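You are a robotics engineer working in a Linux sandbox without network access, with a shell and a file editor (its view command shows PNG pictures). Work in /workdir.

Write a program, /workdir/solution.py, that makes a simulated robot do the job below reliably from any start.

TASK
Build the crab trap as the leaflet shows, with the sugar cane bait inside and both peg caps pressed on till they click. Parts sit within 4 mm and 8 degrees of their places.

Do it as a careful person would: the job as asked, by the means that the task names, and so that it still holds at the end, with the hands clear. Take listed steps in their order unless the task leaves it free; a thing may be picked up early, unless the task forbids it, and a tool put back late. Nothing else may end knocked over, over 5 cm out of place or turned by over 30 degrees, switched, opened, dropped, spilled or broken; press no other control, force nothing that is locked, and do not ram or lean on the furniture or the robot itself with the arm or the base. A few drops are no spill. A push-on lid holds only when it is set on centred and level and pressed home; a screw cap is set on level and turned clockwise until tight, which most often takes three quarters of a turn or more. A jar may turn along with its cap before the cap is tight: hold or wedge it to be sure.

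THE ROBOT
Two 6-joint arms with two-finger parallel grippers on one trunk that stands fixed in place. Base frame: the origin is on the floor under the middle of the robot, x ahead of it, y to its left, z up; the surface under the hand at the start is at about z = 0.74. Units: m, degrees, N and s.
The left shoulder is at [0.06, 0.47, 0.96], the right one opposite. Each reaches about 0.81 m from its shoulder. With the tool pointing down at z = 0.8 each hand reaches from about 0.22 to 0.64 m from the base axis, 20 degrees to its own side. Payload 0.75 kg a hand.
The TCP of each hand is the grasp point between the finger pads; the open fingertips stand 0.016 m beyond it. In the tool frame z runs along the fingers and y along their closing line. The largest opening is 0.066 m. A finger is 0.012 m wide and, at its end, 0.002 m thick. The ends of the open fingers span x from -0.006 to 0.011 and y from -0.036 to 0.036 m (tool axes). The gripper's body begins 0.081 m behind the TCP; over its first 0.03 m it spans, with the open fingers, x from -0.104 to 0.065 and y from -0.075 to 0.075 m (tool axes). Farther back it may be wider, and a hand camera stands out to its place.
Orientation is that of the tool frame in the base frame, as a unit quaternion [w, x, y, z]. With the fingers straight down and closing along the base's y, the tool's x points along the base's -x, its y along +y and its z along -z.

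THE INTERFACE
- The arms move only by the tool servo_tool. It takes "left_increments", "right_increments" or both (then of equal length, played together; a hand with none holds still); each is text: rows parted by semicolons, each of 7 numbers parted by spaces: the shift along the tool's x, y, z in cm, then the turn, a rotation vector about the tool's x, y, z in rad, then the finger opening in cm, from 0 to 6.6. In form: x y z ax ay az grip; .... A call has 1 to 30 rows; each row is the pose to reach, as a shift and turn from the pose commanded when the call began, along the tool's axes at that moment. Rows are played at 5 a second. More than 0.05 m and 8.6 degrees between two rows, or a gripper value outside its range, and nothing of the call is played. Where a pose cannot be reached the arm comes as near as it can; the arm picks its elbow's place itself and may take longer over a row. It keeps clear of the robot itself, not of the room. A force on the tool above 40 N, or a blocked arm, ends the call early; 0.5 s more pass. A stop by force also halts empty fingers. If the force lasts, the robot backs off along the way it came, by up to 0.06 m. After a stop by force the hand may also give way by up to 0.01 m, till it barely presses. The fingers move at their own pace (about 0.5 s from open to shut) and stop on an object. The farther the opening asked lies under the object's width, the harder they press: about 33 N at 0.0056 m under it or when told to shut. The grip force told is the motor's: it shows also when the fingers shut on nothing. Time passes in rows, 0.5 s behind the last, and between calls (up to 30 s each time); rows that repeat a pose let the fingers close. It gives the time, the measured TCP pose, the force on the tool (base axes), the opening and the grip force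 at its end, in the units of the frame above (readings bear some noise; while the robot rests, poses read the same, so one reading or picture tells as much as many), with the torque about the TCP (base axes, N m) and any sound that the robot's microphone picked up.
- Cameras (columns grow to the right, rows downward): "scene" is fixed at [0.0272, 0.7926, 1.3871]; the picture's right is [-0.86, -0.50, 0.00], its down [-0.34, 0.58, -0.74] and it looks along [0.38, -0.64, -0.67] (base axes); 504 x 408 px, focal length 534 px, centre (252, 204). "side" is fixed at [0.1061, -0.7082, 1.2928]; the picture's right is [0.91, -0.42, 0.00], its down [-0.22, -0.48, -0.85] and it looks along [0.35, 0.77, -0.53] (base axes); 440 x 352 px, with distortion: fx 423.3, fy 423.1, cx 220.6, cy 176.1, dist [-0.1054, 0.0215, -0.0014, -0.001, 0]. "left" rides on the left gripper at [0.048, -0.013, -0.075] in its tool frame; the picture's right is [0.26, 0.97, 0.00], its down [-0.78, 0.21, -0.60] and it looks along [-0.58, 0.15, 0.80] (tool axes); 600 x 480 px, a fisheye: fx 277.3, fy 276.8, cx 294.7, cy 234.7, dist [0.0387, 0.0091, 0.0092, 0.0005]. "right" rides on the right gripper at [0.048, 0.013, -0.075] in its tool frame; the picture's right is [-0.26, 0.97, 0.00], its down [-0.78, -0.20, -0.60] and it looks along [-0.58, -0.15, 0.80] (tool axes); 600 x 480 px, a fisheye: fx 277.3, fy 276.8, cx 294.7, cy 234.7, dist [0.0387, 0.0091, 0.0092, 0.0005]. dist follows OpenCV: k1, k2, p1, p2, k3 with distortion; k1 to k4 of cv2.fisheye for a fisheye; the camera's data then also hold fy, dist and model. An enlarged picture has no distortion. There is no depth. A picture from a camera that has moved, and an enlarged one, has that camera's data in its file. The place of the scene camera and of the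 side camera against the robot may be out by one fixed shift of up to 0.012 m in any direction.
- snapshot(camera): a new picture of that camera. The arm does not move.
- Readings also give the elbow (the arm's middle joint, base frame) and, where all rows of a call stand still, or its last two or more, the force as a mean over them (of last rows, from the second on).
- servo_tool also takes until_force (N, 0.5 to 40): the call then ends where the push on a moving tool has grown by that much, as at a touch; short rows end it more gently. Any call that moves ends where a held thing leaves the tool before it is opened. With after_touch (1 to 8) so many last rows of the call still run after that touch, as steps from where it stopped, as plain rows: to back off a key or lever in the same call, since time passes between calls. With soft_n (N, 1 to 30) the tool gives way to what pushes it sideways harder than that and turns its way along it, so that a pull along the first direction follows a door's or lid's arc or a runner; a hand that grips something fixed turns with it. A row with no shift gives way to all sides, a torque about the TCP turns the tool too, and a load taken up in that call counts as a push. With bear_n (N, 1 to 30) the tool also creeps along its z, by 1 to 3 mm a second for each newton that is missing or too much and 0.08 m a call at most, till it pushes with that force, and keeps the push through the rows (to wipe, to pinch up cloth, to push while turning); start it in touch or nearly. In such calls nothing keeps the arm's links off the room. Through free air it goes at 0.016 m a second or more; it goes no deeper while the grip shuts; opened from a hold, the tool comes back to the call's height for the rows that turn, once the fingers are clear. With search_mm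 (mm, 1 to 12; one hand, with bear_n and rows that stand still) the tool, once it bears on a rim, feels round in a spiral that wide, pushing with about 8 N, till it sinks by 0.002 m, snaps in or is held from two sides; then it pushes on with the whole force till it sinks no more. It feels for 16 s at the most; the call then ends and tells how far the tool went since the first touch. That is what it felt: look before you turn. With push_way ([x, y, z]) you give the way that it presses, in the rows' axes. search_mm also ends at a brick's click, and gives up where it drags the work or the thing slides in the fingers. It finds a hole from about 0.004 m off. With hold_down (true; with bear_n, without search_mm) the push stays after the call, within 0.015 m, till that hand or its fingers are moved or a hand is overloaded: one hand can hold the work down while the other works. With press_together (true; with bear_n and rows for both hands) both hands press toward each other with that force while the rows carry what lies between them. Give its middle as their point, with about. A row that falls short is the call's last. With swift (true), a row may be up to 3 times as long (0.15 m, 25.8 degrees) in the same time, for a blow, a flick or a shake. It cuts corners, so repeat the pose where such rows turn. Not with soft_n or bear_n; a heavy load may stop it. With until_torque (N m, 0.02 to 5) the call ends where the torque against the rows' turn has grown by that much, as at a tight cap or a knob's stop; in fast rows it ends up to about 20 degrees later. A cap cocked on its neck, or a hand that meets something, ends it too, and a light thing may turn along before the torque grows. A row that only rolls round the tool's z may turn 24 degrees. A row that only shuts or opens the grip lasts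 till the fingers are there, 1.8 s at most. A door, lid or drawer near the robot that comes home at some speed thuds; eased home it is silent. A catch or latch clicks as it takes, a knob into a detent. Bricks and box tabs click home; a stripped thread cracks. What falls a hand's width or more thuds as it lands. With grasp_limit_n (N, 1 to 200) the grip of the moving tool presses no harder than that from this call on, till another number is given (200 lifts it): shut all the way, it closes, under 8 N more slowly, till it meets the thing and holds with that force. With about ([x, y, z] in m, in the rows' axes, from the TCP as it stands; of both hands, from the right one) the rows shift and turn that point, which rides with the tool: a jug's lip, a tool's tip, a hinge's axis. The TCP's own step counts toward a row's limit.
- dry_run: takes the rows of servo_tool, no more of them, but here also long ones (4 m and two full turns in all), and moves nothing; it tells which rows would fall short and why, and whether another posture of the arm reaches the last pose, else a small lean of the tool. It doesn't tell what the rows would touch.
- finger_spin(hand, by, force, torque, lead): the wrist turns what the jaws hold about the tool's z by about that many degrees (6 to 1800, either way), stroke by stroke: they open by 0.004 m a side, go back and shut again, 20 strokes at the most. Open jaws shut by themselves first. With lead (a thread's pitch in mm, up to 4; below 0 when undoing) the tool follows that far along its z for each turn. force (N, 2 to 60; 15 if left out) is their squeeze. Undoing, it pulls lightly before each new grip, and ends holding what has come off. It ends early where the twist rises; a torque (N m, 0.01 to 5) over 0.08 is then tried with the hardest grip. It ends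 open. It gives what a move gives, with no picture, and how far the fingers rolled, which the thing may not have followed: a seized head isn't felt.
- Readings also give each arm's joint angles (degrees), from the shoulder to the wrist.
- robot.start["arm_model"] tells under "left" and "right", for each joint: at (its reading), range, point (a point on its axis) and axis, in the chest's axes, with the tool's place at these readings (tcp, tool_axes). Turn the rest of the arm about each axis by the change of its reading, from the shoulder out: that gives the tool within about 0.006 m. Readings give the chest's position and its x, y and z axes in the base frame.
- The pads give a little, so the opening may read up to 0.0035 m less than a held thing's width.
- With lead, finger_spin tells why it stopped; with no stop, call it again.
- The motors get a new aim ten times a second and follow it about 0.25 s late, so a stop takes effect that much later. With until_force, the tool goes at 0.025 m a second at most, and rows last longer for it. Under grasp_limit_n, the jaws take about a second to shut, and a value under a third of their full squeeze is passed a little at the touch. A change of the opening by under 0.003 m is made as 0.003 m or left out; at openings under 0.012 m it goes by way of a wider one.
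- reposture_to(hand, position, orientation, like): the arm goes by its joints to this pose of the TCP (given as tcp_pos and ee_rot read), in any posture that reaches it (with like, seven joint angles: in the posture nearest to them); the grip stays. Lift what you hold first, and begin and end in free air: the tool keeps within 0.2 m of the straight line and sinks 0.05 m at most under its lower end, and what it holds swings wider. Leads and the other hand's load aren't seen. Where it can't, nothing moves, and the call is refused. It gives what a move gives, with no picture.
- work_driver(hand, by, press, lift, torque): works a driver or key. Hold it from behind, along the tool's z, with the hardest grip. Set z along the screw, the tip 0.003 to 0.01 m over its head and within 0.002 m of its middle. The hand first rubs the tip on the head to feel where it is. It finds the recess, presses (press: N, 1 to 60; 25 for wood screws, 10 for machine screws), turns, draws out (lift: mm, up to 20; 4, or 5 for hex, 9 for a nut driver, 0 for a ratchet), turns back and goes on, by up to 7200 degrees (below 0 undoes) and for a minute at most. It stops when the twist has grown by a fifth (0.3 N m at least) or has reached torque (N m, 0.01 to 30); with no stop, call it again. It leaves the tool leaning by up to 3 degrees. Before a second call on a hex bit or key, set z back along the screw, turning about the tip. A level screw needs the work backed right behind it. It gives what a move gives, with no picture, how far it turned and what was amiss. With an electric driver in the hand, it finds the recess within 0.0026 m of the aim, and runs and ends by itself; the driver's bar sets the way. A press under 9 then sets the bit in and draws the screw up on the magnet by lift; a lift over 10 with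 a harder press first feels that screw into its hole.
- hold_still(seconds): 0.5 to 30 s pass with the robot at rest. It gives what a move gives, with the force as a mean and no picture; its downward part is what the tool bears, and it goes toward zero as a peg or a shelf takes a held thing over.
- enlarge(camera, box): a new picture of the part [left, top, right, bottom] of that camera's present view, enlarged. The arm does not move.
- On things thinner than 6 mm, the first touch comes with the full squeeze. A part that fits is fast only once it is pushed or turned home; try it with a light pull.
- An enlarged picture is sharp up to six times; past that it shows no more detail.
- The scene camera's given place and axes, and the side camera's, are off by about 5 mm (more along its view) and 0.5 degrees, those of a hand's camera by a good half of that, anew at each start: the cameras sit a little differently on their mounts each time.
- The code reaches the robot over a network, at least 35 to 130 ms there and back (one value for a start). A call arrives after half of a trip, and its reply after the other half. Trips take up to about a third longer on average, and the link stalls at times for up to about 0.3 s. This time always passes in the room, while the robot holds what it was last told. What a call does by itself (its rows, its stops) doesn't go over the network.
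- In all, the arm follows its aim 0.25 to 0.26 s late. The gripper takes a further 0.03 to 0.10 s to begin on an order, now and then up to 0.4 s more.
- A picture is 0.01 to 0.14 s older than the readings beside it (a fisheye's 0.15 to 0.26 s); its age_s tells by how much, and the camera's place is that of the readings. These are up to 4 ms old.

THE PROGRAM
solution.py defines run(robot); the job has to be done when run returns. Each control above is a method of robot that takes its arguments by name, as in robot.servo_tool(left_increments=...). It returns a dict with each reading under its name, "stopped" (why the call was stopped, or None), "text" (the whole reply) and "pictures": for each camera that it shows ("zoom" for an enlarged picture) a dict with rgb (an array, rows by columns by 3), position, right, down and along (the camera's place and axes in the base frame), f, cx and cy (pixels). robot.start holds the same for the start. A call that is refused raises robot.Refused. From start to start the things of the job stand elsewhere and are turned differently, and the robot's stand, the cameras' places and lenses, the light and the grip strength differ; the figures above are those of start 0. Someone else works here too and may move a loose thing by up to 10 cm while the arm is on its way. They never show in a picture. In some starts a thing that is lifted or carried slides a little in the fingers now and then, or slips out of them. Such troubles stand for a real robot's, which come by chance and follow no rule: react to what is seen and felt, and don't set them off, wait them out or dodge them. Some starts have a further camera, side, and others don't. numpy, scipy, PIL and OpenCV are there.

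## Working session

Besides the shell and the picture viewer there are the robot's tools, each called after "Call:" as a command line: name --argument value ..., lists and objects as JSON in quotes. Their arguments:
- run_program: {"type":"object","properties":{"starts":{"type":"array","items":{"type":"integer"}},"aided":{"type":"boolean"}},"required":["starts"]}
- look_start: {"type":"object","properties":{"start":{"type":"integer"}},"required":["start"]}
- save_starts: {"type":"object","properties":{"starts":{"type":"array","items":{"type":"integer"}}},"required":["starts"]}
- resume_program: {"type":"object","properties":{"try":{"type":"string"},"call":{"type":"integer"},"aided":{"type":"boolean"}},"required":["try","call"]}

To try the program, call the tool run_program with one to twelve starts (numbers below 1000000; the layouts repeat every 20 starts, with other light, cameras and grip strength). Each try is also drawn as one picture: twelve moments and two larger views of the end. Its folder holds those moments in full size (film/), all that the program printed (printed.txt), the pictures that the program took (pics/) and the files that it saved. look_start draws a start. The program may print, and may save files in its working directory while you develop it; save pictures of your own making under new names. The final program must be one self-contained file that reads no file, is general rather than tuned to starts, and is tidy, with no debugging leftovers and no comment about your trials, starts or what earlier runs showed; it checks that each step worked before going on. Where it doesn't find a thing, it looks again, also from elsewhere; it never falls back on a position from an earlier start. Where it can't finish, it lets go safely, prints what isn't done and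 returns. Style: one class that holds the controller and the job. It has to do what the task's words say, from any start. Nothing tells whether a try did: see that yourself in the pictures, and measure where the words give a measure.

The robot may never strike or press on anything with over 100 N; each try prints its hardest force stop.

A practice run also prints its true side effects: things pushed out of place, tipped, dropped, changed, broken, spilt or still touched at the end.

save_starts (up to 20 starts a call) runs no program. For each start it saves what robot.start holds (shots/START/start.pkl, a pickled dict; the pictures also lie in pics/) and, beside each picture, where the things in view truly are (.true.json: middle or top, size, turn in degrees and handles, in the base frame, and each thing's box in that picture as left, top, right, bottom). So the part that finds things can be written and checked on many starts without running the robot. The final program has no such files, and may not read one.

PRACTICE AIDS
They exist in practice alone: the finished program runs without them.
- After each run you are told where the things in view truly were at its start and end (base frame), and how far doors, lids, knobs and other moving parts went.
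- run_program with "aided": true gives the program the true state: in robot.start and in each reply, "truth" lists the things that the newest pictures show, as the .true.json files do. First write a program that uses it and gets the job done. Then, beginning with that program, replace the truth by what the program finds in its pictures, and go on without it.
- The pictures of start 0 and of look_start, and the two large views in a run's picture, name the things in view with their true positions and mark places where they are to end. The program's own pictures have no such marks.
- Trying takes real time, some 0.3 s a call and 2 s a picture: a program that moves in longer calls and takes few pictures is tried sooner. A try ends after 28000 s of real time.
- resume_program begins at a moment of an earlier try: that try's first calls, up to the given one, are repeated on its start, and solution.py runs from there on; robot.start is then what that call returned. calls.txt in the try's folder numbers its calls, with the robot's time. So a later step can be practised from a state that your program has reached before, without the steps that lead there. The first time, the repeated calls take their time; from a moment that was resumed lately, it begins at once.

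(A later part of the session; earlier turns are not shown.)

```bash
cd /workdir && cat src/a_head.py src/b_geom.py
```

```text
"""Builds the crab trap with two arms, guided by the hand cameras.

Lengths are in mm and angles in degrees unless said otherwise. Poses are 4x4
matrices. Every thing has a measured shape whose edges are fitted to the
pictures; one Kalman filter holds the things' poses together with the errors of
the arms' joints and camera mounts.
"""
import contextlib
import itertools
from types import SimpleNamespace

import cv2
import numpy as np
from scipy.sparse import csr_matrix
from scipy.sparse.csgraph import dijkstra
from scipy.spatial.transform import Rotation

HANDS = ("left", "right")
TABLE = 740.0
DOWN = np.diag([-1.0, 1.0, -1.0, 1.0])


def shift(x=0.0, y=0.0, z=0.0):
    """Pure translation."""
    pose = np.eye(4)
    pose[:3, 3] = x, y, z
    return pose


def turn(axis, angle):
    """Rotation about the x, y or z axis; an array of angles gives an array of poses."""
    angle = np.radians(angle)
    i, j = {"x": (1, 2), "y": (2, 0), "z": (0, 1)}[axis]
    pose = np.tile(np.eye(4), np.shape(angle) + (1, 1))
    pose[..., i, i] = pose[..., j, j] = np.cos(angle)
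    pose[..., j, i] = np.sin(angle)
    pose[..., i, j] = -np.sin(angle)
    return pose


def inverse(pose):
    return np.linalg.inv(pose)


def apply(pose, points):
    """Points carried by a pose, or by each of an array of poses."""
    points = np.asarray(points, float)
    if points.ndim == 1:
        return pose[..., :3, :3] @ points + pose[..., :3, 3]
    return points @ np.swapaxes(pose[..., :3, :3], -1, -2) + pose[..., None, :3, 3]


def twisted(pose, twist):
    """The pose shifted by twist[:3] and turned about its origin by twist[3:] (rad)."""
    result = pose.copy()
    result[:3, :3] = Rotation.from_rotvec(twist[3:]).as_matrix() @ pose[:3, :3]
    result[:3, 3] += twist[:3]
    return result


def difference(goal, pose):
    """The twist that takes pose to goal."""
    rotation = Rotation.from_matrix(goal[:3, :3] @ pose[:3, :3].T)
    return np.r_[goal[:3, 3] - pose[:3, 3], rotation.as_rotvec()]


def heading(pose):
    return np.degrees(np.arctan2(pose[1, 0], pose[0, 0]))


def level(pose, height):
    """The pose stood upright at this height."""
    return shift(*pose[:2, 3], height) @ turn("z", heading(pose))


def lies(pose):
    return pose[..., 2, 2] < 0.5


def length(vectors):
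    return np.linalg.norm(vectors, axis=-1)


def unit(vectors):
    return vectors / (length(vectors)[..., None] + 1e-12)


def both_sides(boxes):
    """The boxes and their mirror images in y."""
    return [box for x0, x1, y0, y1, z0, z1 in boxes
            for box in ((x0, x1, y0, y1, z0, z1), (x0, x1, -y1, -y0, z0, z1))]


def holed_bar(x0, x1, half_width, z0, z1, holes):
    """Boxes of a bar along x with square holes, each given as (x, half its width)."""
    boxes = []
    for x, half in holes:
        boxes.append((x0, x - half, -half_width, half_width, z0, z1))
        boxes += both_sides([(x - half, x + half, half, half_width, z0, z1)])
        x0 = x + half
    return boxes + [(x0, x1, -half_width, half_width, z0, z1)]


def grooved_posts(end, top):
    """Boxes of the frame's two posts at its +x or -x end."""
    plan = ((107.7, 124.4, 42.6, 59.2), (100.5, 107.7, 51.9, 59.2),
            (117.1, 124.4, 35.4, 42.6), (100.5, 107.7, 35.4, 42.6))
    return both_sides([(*sorted((end * x0, end * x1)), y0, y1, 15, top)
                       for x0, x1, y0, y1 in plan])


# Shapes stand on z = 0. Boxes are (x0, x1, y0, y1, z0, z1), turned pieces are
# (x, y, profile of (radius, z)) and the rims of round holes (x, y, radius, z).
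PEGS = ((-112.4, 47.2), (-112.4, -47.2))
SHAPES = {
    "frame": dict(
        paint="dark wood",
        boxes=[(-125, 125, -60, 60, 0, 15)] + grooved_posts(1, 132) + grooved_posts(-1, 91.2),
        turned=[(x, y, ((4, 91.2), (4, 112.8), (3.2, 114))) for x, y in PEGS]
        + [(-62, 0, ((2.3, 15), (2.3, 35)))]),
    "bait": dict(paint="cane", turned=[(0, 0, ((12, 0), (12, 40)))]),
    "board": dict(paint="wood", bevel=1.2, boxes=[(-106.5, 106.5, -4, 4, 0, 75)]),
    "grille": dict(
        paint="pale wood", bevel=0.6,
        boxes=[(-30.7, 30.7, -4, 4, 0, 12.5), (-30.7, 30.7, -4, 4, 62.5, 75),
               (-41.5, -30.7, -4, 4, 0, 75), (30.7, 41.5, -4, 4, 0, 75)]),
    "roof": dict(
        paint="wood", trim="pale wood",
        boxes=[(-111.5, 111.5, -60, 60, 0, 9.6)]
        + holed_bar(-76.5, 98.6, 14, 9.6, 26, ((-48.5, 6.4), (13.5, 5.9))),
        holes=[(-99, y, 4.7, 9.6) for _, y in PEGS]),
    "cap": dict(
        paint="dark wood", turned=[(0, 0, ((10.4, 0), (10.4, 16.5), (7.5, 18.8), (0.5, 20)))]),
    "door": dict(
        paint="red", bevel=0.6,
        boxes=[(-41.5, 41.5, -4, 4, 0, 126), (-41.5, -7.3, -4, 4, 126, 140),
               (7.3, 41.5, -4, 4, 126, 140)]),
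    "rest": dict(
        paint="blue",
        boxes=[(-5.4, 5.4, -5.4, 5.4, 0, 20), (-8.8, 8.8, -14, 14, 20, 45.3)]
        + both_sides([(-8.8, 8.8, 7.1, 14, 45.3, 63)])),
    "lever": dict(
        paint="green", bevel=0.3,
        boxes=[(-84, 104.5, -6, 6, 0, 12), (-47.3, -41.9, -11, 11, 0, 12),
               (-20.1, -14.7, -11, 11, 0, 12)],
        turned=[(-93, 0, ((11.4, 0), (11.4, 12)))],
        holes=[(-93, 0, 6.2, 12)]),
    "stick": dict(
        paint="white",
        turned=[(0, 0, ((4.6, 0), (4.6, 100))), (0, 0, ((11.1, 100), (11.1, 115.5), (8, 119)))]),
    "tray": dict(
        paint="pale wood",
        boxes=[(-168, 82, -22, 78, 0, 8), (22, 32, 41, 73, 8, 18), (-108, -98, 41, 73, 8, 18)]
        + holed_bar(-68, 17, 14, 8, 32, ((-51.4, 6.2), (0, 5.3)))),
    "rack": dict(
        paint="pale wood", bevel=0.7,
        boxes=[(-115, 115, -85, 85, 0, 8), (-100, 100, 4.6, 14.7, 8, 25.5),
               (-100, 100, -14.7, -4.6, 8, 25.5)]
        + both_sides([(-100, 100, 47.3, 57.4, 8, 25.5), (-100, 100, 66.6, 76.7, 8, 25.5)])),
}
SHAPES["hand"] = dict(
    paint="white",
    boxes=[(-15, 15, -36, 36, -25, 16), (-27, 27, -60, 60, -72, -25), (-35, 68, -78, 78, -105, -72),
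           (-114, -35, -31, 31, -145, -95), (-45, 35, -36, 36, -236, -105)])
SHAPES["stocked rack"] = dict(
    paint="pale wood", trim="wood", bevel=1.0,
    boxes=SHAPES["rack"]["boxes"][:1] + [(-106.5, 106.5, y - 4, y + 4, 8, 83) for y in (-62, 0)])
ROUND = ("bait", "cap", "stick")
SMALL = ("bait", "cap", "rest")
PLATES = ("board", "grille", "door")
STANDS = ("tray", "rack")
RACK_SLOTS = (-62, 0, 62)
# The turns about its own upright that leave a part looking the same.
ALIKE = {**dict.fromkeys(SHAPES, (0,)), **dict.fromkeys(PLATES + ("rest",), (0, 180)),
         **dict.fromkeys(ROUND, range(0, 360, 15))}

# The leaflet's steps, and each part's seats in the frame.
STEPS = ("bait", "board", "board", "grille", "roof", "cap", "cap", "door", "rest", "lever", "stick")
KIT = ("tray", "frame", "roof", "rack", "board", "board", "door", "grille", "lever", "stick",
       "rest", "bait", "cap", "cap")
SEATS = {
    "bait": [shift(-62, 0, 15.5)],
    "board": [shift(0, y, 15) for _, y in PEGS],
    "grille": [shift(-112.4, 0, 15) @ turn("z", 90)],
    "roof": [shift(-13.4, 0, 91.2)],
    "cap": [shift(x, y, 100.8) for x, y in PEGS],
    "door": [shift(112.4, 0, 15) @ turn("z", 90)],
    "rest": [shift(0, 0, 97.2)],
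    "lever": [shift(31, 0, 142.5)],
    "stick": [shift(-62, 0, 55)],
}


def new_gate(rim, sways, x=0.0, pivot=None, host=None):
    """A narrow place on a part's way in, in the frame or in a host that is fitted to it.

    The part meets it with its point at x, at the height rim above the seat. It is felt for by
    these sways, which turn the part about its point at pivot where that is already held.
    """
    return SimpleNamespace(rim=rim, sways=sways, x=x, pivot=pivot, host=host)


def zigzag(across, along):
    """Sways to and fro across a slot, which grow and spread out along it."""
    swing = (-1) ** np.arange(16) * np.linspace(1, 1.5, 16)
    spread = np.repeat((0, 0, 0.5, -0.5, 1, -1, 0.7, -0.7), 2)
    return np.outer(swing, across) + np.outer(spread, along)


def star(radius):
    """Sways that pass near the middle from all sides."""
    angle = np.radians(np.arange(18) * 160)
    return np.c_[np.cos(angle), np.sin(angle)] * np.linspace(0.4, 1, 18)[:, None] * radius


GATES = {
    "bait": [new_gate(22, star(4))],
    "board": [new_gate(117, zigzag((0, 3), (0, 0)), 106.5),
              new_gate(76.2, zigzag((0, 3), (0, 0)), -106.5, pivot=106.5)],
    "grille": [new_gate(99, zigzag((0, 1), (0, 1))), new_gate(76.2, zigzag((3, 0), (0, 1.5)))],
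    "roof": [new_gate(22.8, star(4.5), -99)],
    "cap": [new_gate(13.2, star(4))],
    "door": [new_gate(117, zigzag((3, 0), (0, 2)))],
    "rest": [new_gate(20, star(4), host="roof")],
    "lever": [new_gate(17.7, zigzag((0, 2), (1.5, 0)), -31, host="rest"),
              new_gate(12.5, zigzag((0, 2.5), (0, 0)), 81.4, pivot=-31)],
    "stick": [new_gate(99.5, star(0), host="lever"), new_gate(62.2, star(1.5), host="roof")],
}
# These parts have play in their seats, which adds up unless each is set to the middle of its own.
CENTRED, MIDDLE = ("roof", "rest", "lever", "stick"), new_gate(0, ())
# The gates on a part's way back to where it stood: into the rack, the tray's hole or onto a top.
OPEN_GATE = new_gate(5, ())
HOME_GATES = {"stick": new_gate(24, star(2)),
              **dict.fromkeys(PLATES, new_gate(17.5, zigzag((0, 3), (0, 0))))}
# Shifts along the frame on the way in, as (heights, shifts): they keep a part's end off the posts.
DETOURS = {"board": ((60, 70, 99, 108), (0, 1.5, 1.5, -2.5)), "roof": ((32, 40), (0, -4))}

# How a part is gripped: its width between the pads and the places (x, y, z) of the grip.
GRIPS = {
    "frame": (24, [(x, y, z) for x, z in ((112.4, 116), (-112.4, 75)) for _, y in PEGS]),
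    "bait": (24, [(0, 0, 30)]),
    "board": (8, [(x, 0, 58) for x in (-62, -45, -25, 0, 25, 45, 62)]),
    "grille": (8, [(x, 0, 65) for x in (-30, -15, 0, 15, 30)]),
    "roof": (28, [(0, 0, 20.5)]),
    "cap": (21, [(0, 0, 12.5)]),
    "door": (8, [(x, 0, z) for x in (-25, 0, 25) for z in (114, 100)]),
    "rest": (28, [(0, 0, 46)]),
    "lever": (12, [(8, 0, 11), (8, 0, 12.5), (25, 0, 11), (25, 0, 12.5), (45, 0, 14)]),
    "stick": (22, [(0, 0, 108)]),
}
# Where there is no other way, the hand may lean over a pad to take a part.
LEANS = {**dict.fromkeys(("grille", "door"), range(-24, 25, 8)),
         **dict.fromkeys(("rest", "lever"), range(-20, 21, 4))}
APPROACH = 19  # The fingers open this much wider than what they are to take.
PAD = np.array([3.0, 0.0, 8.0])
CAMERA = np.array([48.0, 0.0, -75.0])

# The hand as balls (x, y, z, radius) in tool axes; a finger's y counts from its pad.
FINGER_BALLS = np.array([
    (0.5, 2, 13, 3), (6, 2, 13, 3), (-2, 5, 2, 5), (7, 5, 2, 5), (-4, 9, -12, 8), (7, 9, -12, 8),
    (-9, 13, -30, 10), (9, 13, -30, 10), (-17, 16, -50, 11), (0, 16, -50, 11), (17, 16, -50, 11),
    (-12, 16, -68, 10), (10, 16, -68, 10)])
BODY_BALLS = np.array(
    [(x, y, -88, 16) for x in (-18, 10) for y in (-62, -31, 0, 31, 62)]
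    + [(x, y, z, r) for x, z, r in ((55, -84, 13), (-94, -116, 20), (-72, -124, 20))
       for y in (-11, 11)]
    + [(35, 0, -90, 12), (-8, 0, -125, 36), (-5, 0, -165, 34), (0, 0, -200, 36)])

# What to keep off, in the tray's axes: the leaflets on their stands at the back of the bench,
# each a slab from (y, z) to (y, z) between two x, and the neighbours' work at both ends.
LEAFLETS = (((243, 0), (435, 265), -190, 230), ((245, 265), (437, 0), 234, 660),
            ((260, 0), (295, 195), 277, 610), ((245, 265), (437, 0), -620, -194),
            ((260, 0), (295, 195), -570, -230))
NEIGHBOURS = ((-700, -240, -12, 205, 0, 36), (-700, -310, -35, 250, 0, 70),
              (760, 1200, -100, 400, 0, 250), (234, 660, 243, 440, 0, 4))
OVERHANG = 25
BENCH = (-350, 690, -105 - OVERHANG, 243)
MAP_CELL = 2.0
SPOT_SPINS = range(0, 360, 30)
# Looks at the bench, as (x, y, distance, tilt) in the tray's axes. Until the tray is seen they
# are aimed at the bench in front of the left arm.
LOOKOUTS = ((-30, 60, 440, 15), (230, 60, 440, 15), (490, 130, 400, 15), (-150, 0, 380, 0),
            (100, 0, 380, 0), (350, 0, 380, 0), (-130, 150, 340, 10), (120, 150, 340, 10),
            (350, 150, 340, 10), (560, 60, 360, 10), (280, 100, 400, 35), (0, 60, 400, 35))
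FIRST_GLANCE = shift(320, 280, TABLE) @ turn("z", -90)
PLATFORM = SimpleNamespace(boxes=np.array([(-300, 172, -900, 900, 0, 833)]), cylinders=())
ROBOT_BOXES = np.vstack([PLATFORM.boxes, both_sides(
    [(0, 160, 432, 508, 0, 894), (0, 145, 405, 535, 0, 894), (0, 125, 405, 535, 0, 1000)])])
ROBOT_GUARD = 7  # The arms keep this far off these by themselves, going by their readings.
LINK_BOX = np.array([(-40, 75, -45, 45, -30, 330)])
TABLE_BOX = (172, 2000, -2000, 2000, 0, TABLE)

JOINT_RANGE = np.array([(-175, 175), (-104, 70), (2, 178), (-175, 175), (-105, 126), (-175, 175)])
SHOULDERS = {"left": np.array([60.0, 470.0, 960.0]), "right": np.array([60.0, -470.0, 960.0])}
JOINT_STIFFNESS = np.array([300, 300, 300, 60, 60, 60])  # N m / rad
UPPER_ARM, FOREARM, WRIST_TO_TCP = (60.0, 0.0, 300.0), 300.0, 199.7


def joint_frames(hand, q):
    """Frames of the six joints and of the tool for joint angles q[..., 6]."""
    q = np.moveaxis(np.asarray(q, float), -1, 0)
    links = (shift(*SHOULDERS[hand]), shift(), shift(*UPPER_ARM), shift(z=FOREARM), shift(), shift())
    frames = [np.eye(4)]
    for link, axis, angle in zip(links, "zyyzyz", q):
        frames.append(frames[-1] @ link @ turn(axis, angle))
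    return frames[1:] + [frames[-1] @ shift(z=WRIST_TO_TCP)]


def tool_pose(hand, q):
    return joint_frames(hand, q)[-1]


def jacobian(hand, q, point):
    """How a point on the tool shifts and turns with each joint."""
    frames = np.array(joint_frames(hand, q))
    axes = frames[range(6), :3, (2, 1, 1, 2, 1, 2)]
    return np.c_[np.cross(axes, point - frames[:6, :3, 3]), axes].T


def joint_angles(hand, pose):
    """Elbow-up joint angles for tool poses, NaN where there are none."""
    x, y, z = np.moveaxis(apply(pose, (0, 0, -WRIST_TO_TCP)) - SHOULDERS[hand], -1, 0)
    upper, crank = np.hypot(UPPER_ARM[0], UPPER_ARM[2]), np.arctan2(UPPER_ARM[0], UPPER_ARM[2])
    cosine = (x * x + y * y + z * z - upper ** 2 - FOREARM ** 2) / (2 * upper * FOREARM)
    bend = np.arccos(np.where(abs(cosine) < 1, cosine, np.nan))
    lean = np.arctan2(np.hypot(x, y), z) - np.arctan2(FOREARM * np.sin(bend),
                                                      upper + FOREARM * np.cos(bend))
    waist, shoulder, elbow = np.degrees([np.arctan2(y, x), lean - crank, bend + crank])
    wrist = np.swapaxes(turn("z", waist) @ turn("y", shoulder + elbow), -1, -2) @ pose
    roll, pitch, spin = np.degrees([np.arctan2(wrist[..., 1, 2], wrist[..., 0, 2]),
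                                    np.arccos(np.clip(wrist[..., 2, 2], -1, 1)),
                                    np.arctan2(wrist[..., 2, 1], -wrist[..., 2, 0])])
    return np.stack([waist, shoulder, elbow, roll, pitch, spin], -1)


def within_limits(q, margin):
    return ((q > JOINT_RANGE[:, 0] + margin) & (q < JOINT_RANGE[:, 1] - margin)).all(-1)


def reachable(q):
    """Whether joint angles keep clear of the limits, a straight elbow and a straight wrist."""
    return within_limits(q, 8) & (q[..., 2] > 27) & (q[..., 4] > 15) & (abs(q[..., 3]) < 80)


# The fingers as the hand camera sees them (y counts from the pad): straight edges, by which
# the camera's mount is calibrated, and convex pieces that cover them.
FINGER_EDGES = np.array([
    (7.96, 0, 16.12, -0.75, -0.09, 15.99), (-1.02, -0.13, 16.09, -10.51, 2.55, -10.26),
    (-10.52, 2.55, -10.25, -24.44, 6.42, -49.26), (2.66, 1.72, -1.22, -16.55, 6.97, -54.53),
    (2.34, 1.63, -0.57, 10.39, 5.97, -41.93), (8.7, -0.28, 17.17, 18.01, 5.34, -32.85),
    (8.47, 1.71, 17.06, 18.6, 22.9, -32.65), (-17.45, 6.97, -55.74, 10.96, 7.47, -55.62)])
FINGER_PIECES = (
    [(8.5, 0, 16.5), (-1.2, 0, 16.5), (8.5, 2, 16.5), (-1, 2, 16), (18.5, 5.5, -35),
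     (19, 24, -33), (-27, 6.5, -55), (-20, 24, -55)],
    [(x, y, z) for x, z in ((18, -35), (24, -41), (26.5, -45), (27.3, -49), (26, -54), (20, -59),
                            (-26, -58)) for y in (6.5, 26)],
    [(x, y, z) for x in (-20, 20) for y in (7.5, 26.5) for z in (-55, -76)])

# Colours as (lowest hue, highest hue, lowest saturation, highest saturation, lowest value).
PAINTS = {
    "dark wood": (6, 32, 0.33, 1.1, 0.05), "wood": (12, 34, 0.3, 1.1, 0.1),
    "pale wood": (29, 56, 0.19, 1.1, 0.12), "red": (-12, 18, 0.26, 1.1, 0.15),
    "cane": (46, 82, 0.22, 1.1, 0.12), "green": (90, 165, 0.27, 1.1, 0.08),
    "blue": (185, 235, 0.32, 1.1, 0.08), "white": (-180, 360, -1, 0.17, 0.4),
}


def corners(box):
    return np.array(list(itertools.product(*np.reshape(box, (3, 2)))), float)


def box_edges(box, step):
    """Points along a box's twelve edges, and the axis that each runs along."""
    points, axes = [], []
    for axis in range(3):
        spans = [box[2 * i:2 * i + 2] for i in range(3)]
        low, high = spans[axis]
        count = max(1, round((high - low) / step))
        spans[axis] = low + (high - low) * (np.arange(count) + 0.5) / count
        points += itertools.product(*spans)
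        axes += [axis] * (4 * count)
    return np.array(points, float), np.array(axes)


def circle(x, y, radius, z, count):
    """Points on a level circle, and its directions there."""
    angle = np.arange(count) * 2 * np.pi / count
    cos, sin = np.cos(angle), np.sin(angle)
    return np.c_[x + radius * cos, y + radius * sin, np.full(count, z)], np.c_[-sin, cos, 0 * cos]


def build_shape(paint, trim=None, boxes=(), turned=(), holes=(), bevel=0.0):
    """Samples a shape's edges, its turned faces and points just inside and outside it.

    An edge sample is a point, the edge's direction and the normals of the two faces there.
    The paint is that of the first piece, the trim that of the others where it differs.
    """
    boxes = np.array(boxes, float).reshape(-1, 6)
    edges, inner, faces, cylinders = [], [], [], []
    for box in boxes:
        points, axes = box_edges(box, 2.0)
        along, u, v = (np.eye(3)[(axes + i) % 3] for i in range(3))
        quarters = np.array([(1, 1), (1, -1), (-1, -1), (-1, 1)])
        around = np.stack([points + 0.2 * (a * u + b * v) + 0.013 * along
                           for a, b in quarters])[:, :, None]
        solid = ((around > boxes[:, 0::2]) & (around < boxes[:, 1::2])).all(-1).any(-1)
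        out = -quarters[solid.argmax(0)] * (solid.sum(0) == 1)[:, None]
        edges.append(np.c_[points, along, out[:, :1] * u, out[:, 1:] * v][solid.sum(0) % 2 == 1])
        inner.append(box_edges(box + np.tile([2, -2], 3), 8.0)[0])
    for x, y, profile in turned:
        normals = [(0, -1), *unit(np.diff(profile, axis=0))[:, ::-1] * (1, -1), (0, 1)]
        for (r, z), below, above in zip(profile, normals, normals[1:]):
            ring, along = circle(x, y, r, z, max(1, round(np.pi * r)))
            outward = np.cross(along, (0, 0, 1))
            edges.append(np.hstack([ring, along] + [outward * radial + (0, 0, upward)
                                                    for radial, upward in (below, above)]))
        for (r0, z0), (r1, z1) in zip(profile, profile[1:]):
            cylinders.append((x, y, min(r0, r1), z0, z1))
            slope = np.array([r1 - r0, z1 - z0])
            count = max(1, round(length(slope) / 2))
            for r, z in (r0, z0) + np.outer((np.arange(count) + 0.5) / count, slope):
                faces.append((x, y, r, z, *unit(slope)))
                inner.append(circle(x, y, max(r - 2, 0), z, 5)[0])
    edges += [np.pad(np.hstack(circle(*hole, round(np.pi * hole[2]))), ((0, 0), (0, 6)))
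              for hole in holes]
    edges = np.vstack(edges)
    edges = edges[np.unique(np.round(edges[:, :3] + 0.21 * edges[:, 3:6]), axis=0, return_index=True)[1]]
    coats = [list(PAINTS).index(trim if trim and i else paint) for i in range(len(inner))]
    inner = np.vstack([np.c_[points, np.full(len(points), coat)]
                       for points, coat in zip(inner, coats)])
    order = np.random.default_rng(0).permutation
    inner = order(inner)[:70]
    bounds = np.array(list(boxes) + [(x - r, x + r, y - r, y + r, z0, z1)
                                     for x, y, r, z0, z1 in cylinders])
    low, high = bounds[:, 0::2].min(0), bounds[:, 1::2].max(0)
    balls = np.vstack([box_edges(box, 30.0)[0] for box in bounds] + list(map(corners, bounds)))
    return SimpleNamespace(
        bevel=bevel, boxes=boxes, cylinders=cylinders, faces=np.array(faces).reshape(-1, 6),
        edges=order(edges), inner=inner[:, :3], coats=inner[:, 3].astype(int), paint=coats[0],
        outer=order(box_edges(np.c_[low - 5, high + 5].ravel(), 10.0)[0])[:32],
        bounds=bounds, middle=(low + high) / 2, size=high - low,
        lying=shift(z=high[0]) @ turn("y", 90) @ shift(z=-high[2] / 2),
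        reversed=shift(z=high[2]) @ turn("x", 180),
        balls=np.pad(balls, ((0, 0), (0, 1))))


def contour(shape, eye):
    """Points and directions along which the turned faces pass out of sight of the eye."""
    x, y, radius, z, run, rise = shape.faces.T
    dx, dy = eye[0] - x, eye[1] - y
    cosine = (radius + run / rise * (eye[2] - z)) / (np.hypot(dx, dy) + 1e-9)
    found = []
    for side in (1, -1):
        angle = np.arctan2(dy, dx) + side * np.arccos(np.clip(cosine, -1, 1))
        cos, sin = np.cos(angle), np.sin(angle)
        found.append(np.c_[x + radius * cos, y + radius * sin, z,
                           run * cos, run * sin, rise][abs(cosine) < 1])
    return np.pad(np.vstack(found), ((0, 0), (0, 6)))


def silhouette(shape, eye):
    """Samples of the edges at which the shape passes out of sight of the eye."""
    edges = np.vstack([shape.edges, contour(shape, eye)])
    sight = eye - edges[:, :3]
    return edges[(sight * edges[:, 6:9]).sum(1) * (sight * edges[:, 9:]).sum(1) <= 0]


def rounded(edges, bevel, eye):
    """Where the eye sees edge samples, given that the edges are rounded off."""
    points, along, first, second = np.split(edges, 4, axis=1)
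    corner, grazing = first + second, unit(np.cross(along, eye - points))
    return points + bevel * (grazing * np.sign((grazing * corner).sum(1))[:, None] - corner)


def hidden(shape, points, eye):
    """Which of the points the shape hides from the eye; all in the shape's axes."""
    skin = 0.15
    ray = eye - points
    ray[abs(ray) < 1e-9] = 1e-9
    first = (shape.boxes[:, 0::2] + skin - points[:, None]) / ray[:, None]
    second = (shape.boxes[:, 1::2] - skin - points[:, None]) / ray[:, None]
    enter, leave = np.minimum(first, second).max(2), np.maximum(first, second).min(2)
    result = ((leave > np.maximum(enter, 0)) & (enter < 1)).any(1)
    square = (ray[:, :2] ** 2).sum(1)
    for x, y, radius, z0, z1 in shape.cylinders:
        offset = points[:, :2] - (x, y)
        middle = -(offset * ray[:, :2]).sum(1) / square
        half = np.sqrt(np.maximum(
            middle ** 2 - ((offset ** 2).sum(1) - (radius - skin) ** 2) / square, 0))
        ends = (np.array([[z0 + skin], [z1 - skin]]) - points[:, 2]) / ray[:, 2]
        enter = np.maximum(middle - half, ends.min(0))
        result |= (np.minimum(middle + half, ends.max(0)) > np.maximum(enter, 0)) & (enter < 1)
    return result


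def clearance(poses, balls, obstacles):
    """For each pose, the smallest gap between its balls and obstacles, each (pose, boxes)."""
    centres = apply(poses, balls[:, :3])
    gaps = np.full(len(poses), 60.0)
    for pose, boxes in obstacles:
        local = apply(inverse(pose), centres)
        outside = np.maximum(boxes[:, 0::2].min(0) - local, local - boxes[:, 1::2].max(0))
        rows, columns = np.nonzero(outside.max(-1) - balls[:, 3] < gaps[:, None])
        near = local[rows, columns, None]
        beyond = np.maximum(boxes[:, 0::2] - near, near - boxes[:, 1::2])
        distance = length(np.maximum(beyond, 0)) + np.minimum(beyond.max(-1), 0)
        np.minimum.at(gaps, rows, distance.min(-1) - balls[columns, 3])
    return gaps


def hand_balls(opening):
    finger = FINGER_BALLS + (0, opening / 2, 0, 0)
    return np.vstack([finger, finger * (1, -1, 1, 1), BODY_BALLS])


def between(first, last, count):
    """Evenly spaced poses from first to last, both included."""
    twist = difference(last, first)
    return np.array([twisted(first, share * twist) for share in np.linspace(0, 1, count)])


def project(view, points):
    """Pixels of points given in the fisheye camera's axes."""
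    radius = np.hypot(points[..., 0], points[..., 1]) + 1e-9
    angle = np.arctan2(radius, points[..., 2])
    bent = angle * np.polyval(view.lens, angle * angle)
    return points[..., :2] * (bent / radius)[..., None] * view.focal + view.centre


def pixel_values(image, pixels, *layers):
    """Nearest pixels of an image whose border holds the value for what lies outside."""
    columns = np.clip(pixels[..., 0] + 0.5, 0, image.shape[1] - 1).astype(int)
    rows = np.clip(pixels[..., 1] + 0.5, 0, image.shape[0] - 1).astype(int)
    return image[(rows, columns, *layers)]


def edge_offsets(view, pixels, normals, width):
    """How far along their normals the picture's edges lie from the pixels, with weights."""
    reach = np.ceil(2.5 * width) + 1.5
    steps = np.arange(-reach, reach + 0.1, 0.5)
    across = pixels[:, None] + steps[:, None] * normals[:, None]
    along = normals[:, None, ::-1] * (1, -1)
    profile = np.mean([cv2.remap(view.image, (across + k * along).astype(np.float32), None,
                                 cv2.INTER_LINEAR, borderMode=cv2.BORDER_REPLICATE)
                       for k in range(-2, 3)], axis=0)
    slope = length(profile[:, 4:] - profile[:, :-4])
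    before, here, after = slope[:, :-2], slope[:, 1:-1], slope[:, 2:]
    peak = (here >= before) & (here > after)
    place = steps[3:-3] + peak * 0.25 * (before - after) / np.minimum(before - 2 * here + after, -1e-6)
    faint = 7 + 0.1 * profile[:, 3:-3].mean(2)
    support = peak * here ** 2 / (here ** 2 + faint ** 2) * np.exp(-0.5 * (place / width) ** 2)
    total = support.sum(1)
    return (support * place).sum(1) / (total + 1e-9), total / (total + 0.2)


def edge_map(view, blur):
    """Edge strength above its surroundings, blurred, for each of eight directions."""
    if not view.edges:
        gx, gy = (cv2.Sobel(view.image, cv2.CV_32F, *order) / 4 for order in ((1, 0), (0, 1)))
        xx, xy, yy = (gx * gx).sum(2), (gx * gy).sum(2), (gy * gy).sum(2)
        faint = 10 + 0.12 * view.image.mean(2)
        layers = []
        for angle in np.arange(8) * np.pi / 8:
            cos, sin = float(np.cos(angle)), float(np.sin(angle))
            square = np.maximum(cos * cos * xx + 2 * cos * sin * xy + sin * sin * yy, 0)
            layers.append((square / (xx + yy + 1e-3)) ** 4 * square / (square + faint ** 2))
        view.edges[0] = np.dstack(layers) * view.clear[..., None]
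    if blur not in view.edges:
        near = cv2.GaussianBlur(view.edges[0], (0, 0), blur)
        view.edges[blur] = (near - cv2.blur(near, (round(8 * blur) + 9,) * 2)) * view.clear[..., None]
    return view.edges[blur]


def paint_map(view):
    """How well each pixel has each of the colours, from 0 to 1.

    The cane's cut end takes on the tint of any shade, and is told as a small bright spot.
    """
    hue, saturation, value = cv2.split(cv2.cvtColor(view.image / 255, cv2.COLOR_RGB2HSV))
    hue, saturation = np.where(hue > 300, hue - 360, hue), saturation * value / (value + 0.16)
    margins = np.dstack([
        np.minimum.reduce([(hue - low) / 6, (high - hue) / 6, (saturation - pale) / 0.1,
                           (rich - saturation) / 0.1, (value / dark - 1) * 2])
        for low, high, pale, rich, dark in PAINTS.values()])
    ground = 0.01 + np.maximum(*(cv2.morphologyEx(value, cv2.MORPH_OPEN, np.ones(line, np.uint8))
                                 for line in ((1, 49), (49, 1))))
    cut_end = np.minimum.reduce([(hue - 33) / 6, (170 - hue) / 6, (value / ground - 1.15) / 0.2])
    cane = margins[..., list(PAINTS).index("cane")]
    np.maximum(cane, np.minimum(cut_end, 0.3), out=cane)
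    return np.where(view.clear[..., None], np.clip(margins + 0.5, 0, 1), 0.3)
```

```bash
cd /workdir && cat src/c_vision.py
```

```text
class Trouble(Exception):
    """Something did not go as it should; lost is a thing that has to be sought for that."""

    def __init__(self, message, lost=None):
        super().__init__(message)
        self.lost = lost


class Node(SimpleNamespace):
    """A pose in the tree of what is known; it equals only itself."""

    __eq__, __ne__, __hash__ = object.__eq__, object.__ne__, object.__hash__


class CrabTrapBuilder:
    """Sees the parts, moves the arms and builds the trap."""

    # Uncertainties, as three shifts and three turns.
    JOINT_DOUBT = (0.6, 0.8, 0.8, 1.8, 1.8, 3.0)
    SAG_DOUBT = (0.7, 0.7, 0.7, 0.15, 0.15, 0.15)
    MOUNT_DOUBT = (3.0, 3.0, 3.5, 0.3, 0.3, 0.3)
    SHAPE_DOUBT = (0.12, 0.12, 0.12, 0.06, 0.06, 0.06)
    TRAP_DOUBT = (0.8, 0.8, 0.8, 0.3, 0.3, 0.4)

    def __init__(self, robot):
        self.robot = robot
        self.random = np.random.default_rng(0)
        self.shapes = {kind: build_shape(**shape) for kind, shape in SHAPES.items()}
        self.covariance = np.zeros((0, 0))
        self.nodes, self.things, self.heard, self.slid = [], [], "", False
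        self.hints, self.inspected = {}, []
        self.arms = [self.new_arm(hand) for hand in HANDS]
        self.read(robot.start)

    # ---- What is known: a tree of poses with one covariance ----

    def new_node(self, parent, pose, **fields):
        first = len(self.covariance)
        self.covariance = np.pad(self.covariance, (0, 6))
        node = Node(slot=slice(first, first + 6), parent=parent, pose=pose, **fields)
        self.nodes.append(node)
        return node

    def new_arm(self, hand):
        start = self.robot.start
        read, picture = self.read_pose(start, hand), start["pictures"][hand]
        camera = shift(*picture["position"] * 1000)
        camera[:3, :3] = Rotation.from_matrix(
            np.c_[picture["right"], picture["down"], picture["along"]]).as_matrix()
        arm = self.new_node(None, read, hand=hand, offsets=np.zeros(6), command=read,
                            anchored=False, q=joint_angles(hand, read), opening=66.0, held=None,
                            span=0.0, slide=np.zeros(6), cast=np.ones(3, np.float32), setbacks=[])
        arm.tool = self.new_node(arm, shift(), shape=self.shapes["hand"])
        arm.camera = self.new_node(arm.tool, inverse(read) @ camera)
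        self.covariance[arm.slot, arm.slot] = np.diag(np.radians(self.JOINT_DOUBT) ** 2)
        self.doubt(arm.tool, self.SAG_DOUBT)
        self.doubt(arm.camera, self.MOUNT_DOUBT)
        return arm

    def new_thing(self, kind, pose):
        thing = self.new_node(None, pose, kind=kind, shape=self.shapes[kind], fitted=False,
                              relays=0, misses=0)
        self.things.append(thing)
        return thing

    def other(self, arm):
        return self.arms[arm is self.arms[0]]

    def all(self, kind):
        return [thing for thing in self.things if thing.kind == kind]

    def group(self, thing):
        """A thing and the parts that ride on it."""
        return [thing] + [part for part in self.things if part.parent is thing]

    def trap(self):
        return [part for frame in self.all("frame") for part in self.group(frame)]

    @staticmethod
    def read_pose(reply, hand):
        pose = shift(*np.array(reply[hand + "_tcp_pos"]) * 1000)
        pose[:3, :3] = Rotation.from_quat(np.roll(reply[hand + "_ee_rot"], -1)).as_matrix()
        return pose

    def read(self, reply):
        """Takes in a reply's readings. An arm's sag is forgotten as its posture changes."""
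        self.reply = reply
        self.heard += str(reply.get("heard") or "")
        for arm in self.arms:
            q = joint_angles(arm.hand, self.read_pose(reply, arm.hand))
            if np.isnan(q).any():
                side = -1 if arm.hand == "left" else 1
                q = np.delete(reply[arm.hand + "_joint angles"], 2) * (side, 1, 1, side, 1, side)
            keep = np.exp(-length(q - arm.q) / 60)
            self.doubt(arm.tool, np.sqrt(1 - keep ** 2) * np.array(self.SAG_DOUBT), keep)
            arm.tool.pose = twisted(shift(), keep * difference(arm.tool.pose, shift()))
            arm.q, arm.pose = q, tool_pose(arm.hand, q + arm.offsets)
            arm.width = reply[arm.hand + "_width"] * 1000

    def where(self, node):
        return shift() if node is None else self.where(node.parent) @ node.pose

    @staticmethod
    def spread(sigma, lever=(0, 0, 0)):
        """Covariance of a twist whose turns are about a point at -lever from its origin."""
        root = np.diag(np.r_[sigma[:3], np.radians(sigma[3:])])
        root[:3, 3:] = np.cross(root[3:, 3:], lever).T
        return root @ root.T

    def doubt(self, node, sigma, keep=1.0, pivot=None):
        """Makes a pose less certain, in its parent's axes; keep scales what was known."""
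        self.covariance[node.slot] *= keep
        self.covariance[:, node.slot] *= keep
        lever = np.zeros(3) if pivot is None else node.pose[:3, 3] - pivot
        self.covariance[node.slot, node.slot] += self.spread(sigma, lever)

    def attach(self, thing, parent, pose, sigma, pivot=None):
        thing.parent, thing.pose = parent, pose
        self.doubt(thing, sigma, 0.0, pivot)

    def sensitivity(self, node, point):
        """How a point that rides on a node shifts and turns with each unknown."""
        result = np.zeros((6, len(self.covariance)))
        while node is not None:
            if hasattr(node, "offsets"):
                result[:, node.slot] = jacobian(node.hand, node.q + node.offsets, point)
            else:
                axes = self.where(node.parent)[:3, :3].T
                result[:, node.slot] = np.block([
                    [axes, 0 * axes], [np.cross(axes, point - self.where(node)[:3, 3]), axes]]).T
            node = node.parent
        return result

    def learn(self, link, fit):
        """Kalman update by a fit; link tells how the fitted pose depends on the unknowns."""
        gain = self.covariance @ link.T
        change = gain @ fit.pull
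        self.covariance -= gain @ fit.weight @ gain.T
        self.covariance = (self.covariance + self.covariance.T) / 2
        for node in self.nodes:
            if hasattr(node, "offsets"):
                node.offsets += np.degrees(change[node.slot])
                node.pose = tool_pose(node.hand, node.q + node.offsets)
            else:
                node.pose = twisted(node.pose, change[node.slot])

    # ---- Seeing ----

    def view(self, arm, picture=None):
        """A picture of the hand's camera, evenly exposed, with the fingers masked."""
        picture = picture or self.robot.snapshot(camera=arm.hand)["pictures"][arm.hand]
        view = SimpleNamespace(
            arm=arm, edges={}, lens=np.r_[picture["dist"][::-1], 1],
            focal=np.array([picture["f"], picture["fy"]]),
            centre=np.array([picture["cx"], picture["cy"]]) - 0.5)
        image = cv2.GaussianBlur(picture["rgb"].astype(np.float32), (0, 0), 0.7) / arm.cast
        view.clear = self.clear_pixels(view, image.shape[:2])
        view.image = image * float(np.clip(95 / np.median(image[view.clear]), 0.8, 2.0))
        view.paints = paint_map(view)
        return view

    def clear_pixels(self, view, size):
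        """The pixels that show the room, not the fingers or the lens's dark rim."""
        rows, columns = np.indices(size)
        mask = (np.hypot(columns - view.centre[0], rows - view.centre[1]) > 315) | (rows > 440)
        mask = np.pad(mask[1:-1, 1:-1], 1, constant_values=True).astype(np.uint8)
        for piece, side in itertools.product(FINGER_PIECES, (1, -1)):
            points = apply(inverse(view.arm.camera.pose),
                           np.add(piece, (0, view.arm.width / 2, 0)) * (1, side, 1))
            ahead = points[points[:, 2] >= 1]
            cuts = [ahead + (point - ahead) * (ahead[:, 2:] - 1) / (ahead[:, 2:] - point[2])
                    for point in points[points[:, 2] < 1]]
            points = np.vstack([ahead] + cuts)
            order = cv2.convexHull(np.float32(points[:, :2] / points[:, 2:]), returnPoints=False)
            hull = unit(points[order.ravel()])
            rim = np.linspace(hull, np.roll(hull, -1, 0), 8, axis=1).reshape(-1, 3)
            cv2.fillPoly(mask, [np.round(project(view, rim)).astype(np.int32)], 1)
        return cv2.dilate(mask, np.ones((7, 7), np.uint8)) == 0

    def pixels(self, view, points):
        return project(view, apply(inverse(self.where(view.arm.camera)), points))

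    def in_sight(self, view, thing, points, moved):
        """Indices of a thing's points that nothing else hides; moved holds poses on trial."""
        camera = self.where(view.arm.camera)
        seen = np.flatnonzero(pixel_values(view.clear, self.pixels(view, points))
                              & ~hidden(PLATFORM, points, camera[:3, 3]))
        for other in self.things + [self.other(view.arm).tool]:
            if other is not thing and len(seen):
                back = inverse(moved[other] if other in moved else self.where(other))
                local, eye = apply(back, points[seen]), apply(back, camera[:3, 3])
                aside = length(np.cross(unit(local - eye), other.shape.middle - eye))
                if aside.min() < length(other.shape.size) / 2:
                    seen = seen[~hidden(other.shape, local, eye)]
        return seen

    def outline(self, view, group, pose):
        """Visible edge points, about three pixels apart, and their directions.

        The group is a thing at this pose followed by the parts that ride on it.
        """
        if group[0].kind == "fingers":
            return apply(pose, group[0].edges[:, :3]), group[0].edges[:, 3:] @ pose[:3, :3].T
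        moved = {group[0]: pose, **{part: pose @ part.pose for part in group[1:]}}
        found = []
        for part, place in moved.items():
            eye = apply(inverse(place), self.where(view.arm.camera)[:3, 3])
            edges = silhouette(part.shape, eye)
            sight = edges[:, :3] - eye
            across = length(np.cross(unit(sight), edges[:, 3:6]))
            spacing = 2 * view.focal[0] * across / length(sight)
            edges = edges[np.arange(len(edges)) * 0.618034 % 1 < spacing / 3]
            edges = edges[~hidden(part.shape, edges[:, :3], eye)]
            points = apply(place, rounded(edges, part.shape.bevel, eye))
            seen = self.in_sight(view, part, points, moved)
            found.append(np.c_[points, edges[:, 3:6] @ place[:3, :3].T][seen])
        return np.split(np.vstack(found), 2, axis=1)

    def painted_points(self, view, group, pose):
        """Points of a thing at which its colours should show, and these colours."""
        if group[0].kind == "fingers":
            return np.zeros((0, 3)), np.zeros(0, int)
        inner = apply(pose, group[0].shape.inner)
        seen = self.in_sight(view, group[0], inner, {part: pose @ part.pose for part in group[1:]})
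        return inner[seen], group[0].shape.coats[seen]

    def linearise(self, view, points, directions, origin):
        """Pixels and normals of edge points, and how a twist moves them along the normals."""
        back = inverse(self.where(view.arm.camera))
        local = apply(back, points)
        pixels = project(view, local)
        slopes = np.stack([project(view, local + 0.01 * axis) - pixels
                           for axis in back[:3, :3].T], axis=1) / 0.01
        normals = unit(np.einsum("nij,ni->nj", slopes, directions))[:, ::-1] * (-1, 1)
        push = np.einsum("nij,nj->ni", slopes, normals)
        return pixels, normals, np.c_[push, np.cross(points - origin, push)]

    def search(self, view, group, pose, prior):
        """The pose within the prior whose edges and colour best match the picture."""
        points, directions = self.outline(view, group, pose)
        if len(points) < 10:
            return pose
        some = self.random.permutation(len(points))[:110]
        points, origin = points[some], pose[:3, 3]
        _, normals, slopes = self.linearise(view, points, directions[some], origin)
        values, vectors = np.linalg.eigh(prior)
        root = vectors * np.sqrt(np.maximum(values, 0))
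        motion = (slopes @ root).T @ (slopes @ root) / len(points)
        reach = np.sqrt(np.trace(motion))
        if reach < 1.3:
            return pose
        bins = np.round(np.arctan2(normals[:, 1], normals[:, 0]) / np.pi * 8).astype(int) % 8
        inner, coats = (values[:40] for values in self.painted_points(view, group, pose))
        points = np.vstack([points, inner])
        back = inverse(self.where(view.arm.camera))
        blurs = [blur for blur in (5.0, 2.5) if reach > 1.6 * blur] + [1.2, 1.2]
        samples = 1.3 * self.random.standard_normal((int(min(2000, 200 * reach)), 6))
        for blur in blurs:
            twists = samples @ root.T
            turns = back[:3, :3] @ Rotation.from_rotvec(twists[:, 3:]).as_matrix()
            local = ((points - origin) @ np.swapaxes(turns, 1, 2)
                     + apply(back, origin + twists[:, :3])[:, None])
            pixels = project(view, local.astype(np.float32))
            score = pixel_values(edge_map(view, blur), pixels[:, :len(bins)], bins).mean(1)
            score = score * np.sqrt(blur)
            if len(inner):
                score += 0.25 * pixel_values(view.paints, pixels[:, len(bins):], coats).mean(1)
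            best = samples[np.argsort(0.002 * (samples ** 2).sum(1) - score)[:25]]
            jitter = np.linalg.cholesky(inverse(2 * np.eye(6) + 3 * motion / blur ** 2))
            samples = np.vstack([best, np.repeat(best, 20, 0)
                                 + self.random.standard_normal((500, 6)) @ jitter.T])
        return twisted(pose, root @ best[0])

    def fit(self, view, group, start, prior, guess=None):
        """Fits a group's edges to the picture; None where too little of it is in sight."""
        prior = prior + self.spread(self.TRAP_DOUBT if len(group) > 1 else self.SHAPE_DOUBT)
        pose = self.search(view, group, start, prior) if guess is None else guess
        for widths in ((2.0, 1.4), (1.0, 0.8, 0.8)):
            points, directions = self.outline(view, group, pose)
            if len(points) < 10:
                return None
            points, directions = apply(inverse(pose), points), directions @ pose[:3, :3]
            for width in widths:
                pixels, normals, slopes = self.linearise(
                    view, apply(pose, points), directions @ pose[:3, :3].T, pose[:3, 3])
                offsets, support = edge_offsets(view, pixels, normals, width)
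                weighted = slopes.T * support * 0.5 / width ** 2
                information = weighted @ slopes
                blend = inverse(np.eye(6) + information @ prior)
                pull = blend @ weighted @ (offsets + slopes @ difference(pose, start))
                pose = twisted(start, prior @ pull)
        inner, coats = self.painted_points(view, group, pose)
        colours = pixel_values(view.paints, self.pixels(view, inner), coats)
        return SimpleNamespace(
            pose=pose, pull=pull, weight=blend @ information, surprise=pull @ prior @ pull,
            count=len(points), edges=support.mean(), shown=len(inner),
            colour=colours.mean() if len(inner) > 3 else 1.0)

    def link(self, view, thing):
        """How the thing's pose against the camera depends on the unknowns."""
        origin = self.where(thing)[:3, 3]
        return self.sensitivity(thing, origin) - self.sensitivity(view.arm.camera, origin)

    def slack(self, thing):
        """Covariance of a shift that a thing may have made unnoticed."""
        if thing.fitted:
            return self.spread((1, 1, 1.5, 1, 2.5, 1))
        if thing.parent:
            return self.spread((5, 0.1, 8, 0.3, 7, 0.3), thing.pose[:3, 3] - PAD)
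        if self.racked(thing):
            return np.pad(np.outer(6 * thing.pose[:3, 0], 6 * thing.pose[:3, 0]), (0, 3))
        return self.spread((6, 6, 0, 0, 0, 4))

    @staticmethod
    def racked(thing):
        return thing.kind in PLATES and not thing.parent and not lies(thing.pose)

    def keep_in_slot(self, plate):
        """Takes in that both ends of a plate stand in the nearest slot of the rack."""
        rack, ends = self.all("rack")[0], apply(plate.pose, [(-50, 0, 0), (50, 0, 0)])
        link = rack.pose[:3, 1] @ np.array(
            [self.sensitivity(plate, end) - self.sensitivity(rack, end) for end in ends])[:, :3]
        across = apply(inverse(rack.pose), ends)[:, 1]
        miss = min((slot - across for slot in RACK_SLOTS), key=length)
        weight = inverse(link @ self.covariance @ link.T + 0.6 ** 2 * np.eye(2))
        self.learn(link, SimpleNamespace(pull=weight @ miss, weight=weight))

    def track(self, view, group, thorough=False):
        """Refines a group's pose by a picture: True, False where it isn't there, None if unseen."""
        thing = group[0]
        link, pose = self.link(view, thing), self.where(thing)
        prior = link @ self.covariance @ link.T
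        fit = self.fit(view, group, pose, prior)
        self.note("fit", view, group, fit)
        if fit is None:
            return None
        if thorough and (fit.edges < 0.68 or fit.surprise > 15):
            own = link[:, thing.slot]
            wider = self.fit(view, group, pose, prior + own @ self.slack(thing) @ own.T)
            self.note("wider", view, group, wider)
            needed = max(0.55, fit.edges + self.convincing(fit) * (0.02 + 0.9 / np.sqrt(fit.count)))
            if wider and self.convincing(wider) and wider.edges > needed:
                self.covariance[thing.slot, thing.slot] += self.slack(thing)
                fit = wider
        if self.convincing(fit):
            self.learn(link, fit)
            return True
        return False if fit.count > 20 or fit.shown > 0.7 * len(thing.shape.inner) else None

    @staticmethod
    def convincing(fit):
        return fit.edges > 0.5 and fit.colour > 0.1 and fit.surprise < 40

    def calibrate_mount(self, view):
        """Finds the camera's place on the hand and its colour cast by the grey fingers."""
        arm = view.arm
        first, last = FINGER_EDGES[:, :3], FINGER_EDGES[:, 3:]
        points = np.linspace(first, last, 16)[1:-1].reshape(-1, 3) + (0, arm.width / 2, 0)
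        edges = np.c_[points, np.tile(unit(last - first), (14, 1))]
        fingers = SimpleNamespace(kind="fingers", edges=np.vstack([edges, edges * (1, -1, 1, 1, -1, 1)]))
        bare = SimpleNamespace(**{**vars(view), "edges": {}, "clear": np.ones_like(view.clear)})
        tool = self.where(arm.tool)
        link = self.sensitivity(arm.tool, tool[:3, 3]) - self.sensitivity(arm.camera, tool[:3, 3])
        fit = self.fit(bare, [fingers], tool, link @ self.covariance @ link.T)
        self.note("fit", view, [fingers], fit)
        if self.convincing(fit):
            self.learn(link, fit)
        grey = view.image[5:400, 90:-90][~self.clear_pixels(view, view.clear.shape)[5:400, 90:-90]]
        grey = grey[grey.sum(1) < np.percentile(grey.sum(1), 60)] + 1
        arm.cast = np.clip(np.median(grey / grey[:, 1:2], axis=0), 0.7, 1.4) ** 0.6

    def note(self, *what):
        pass
```

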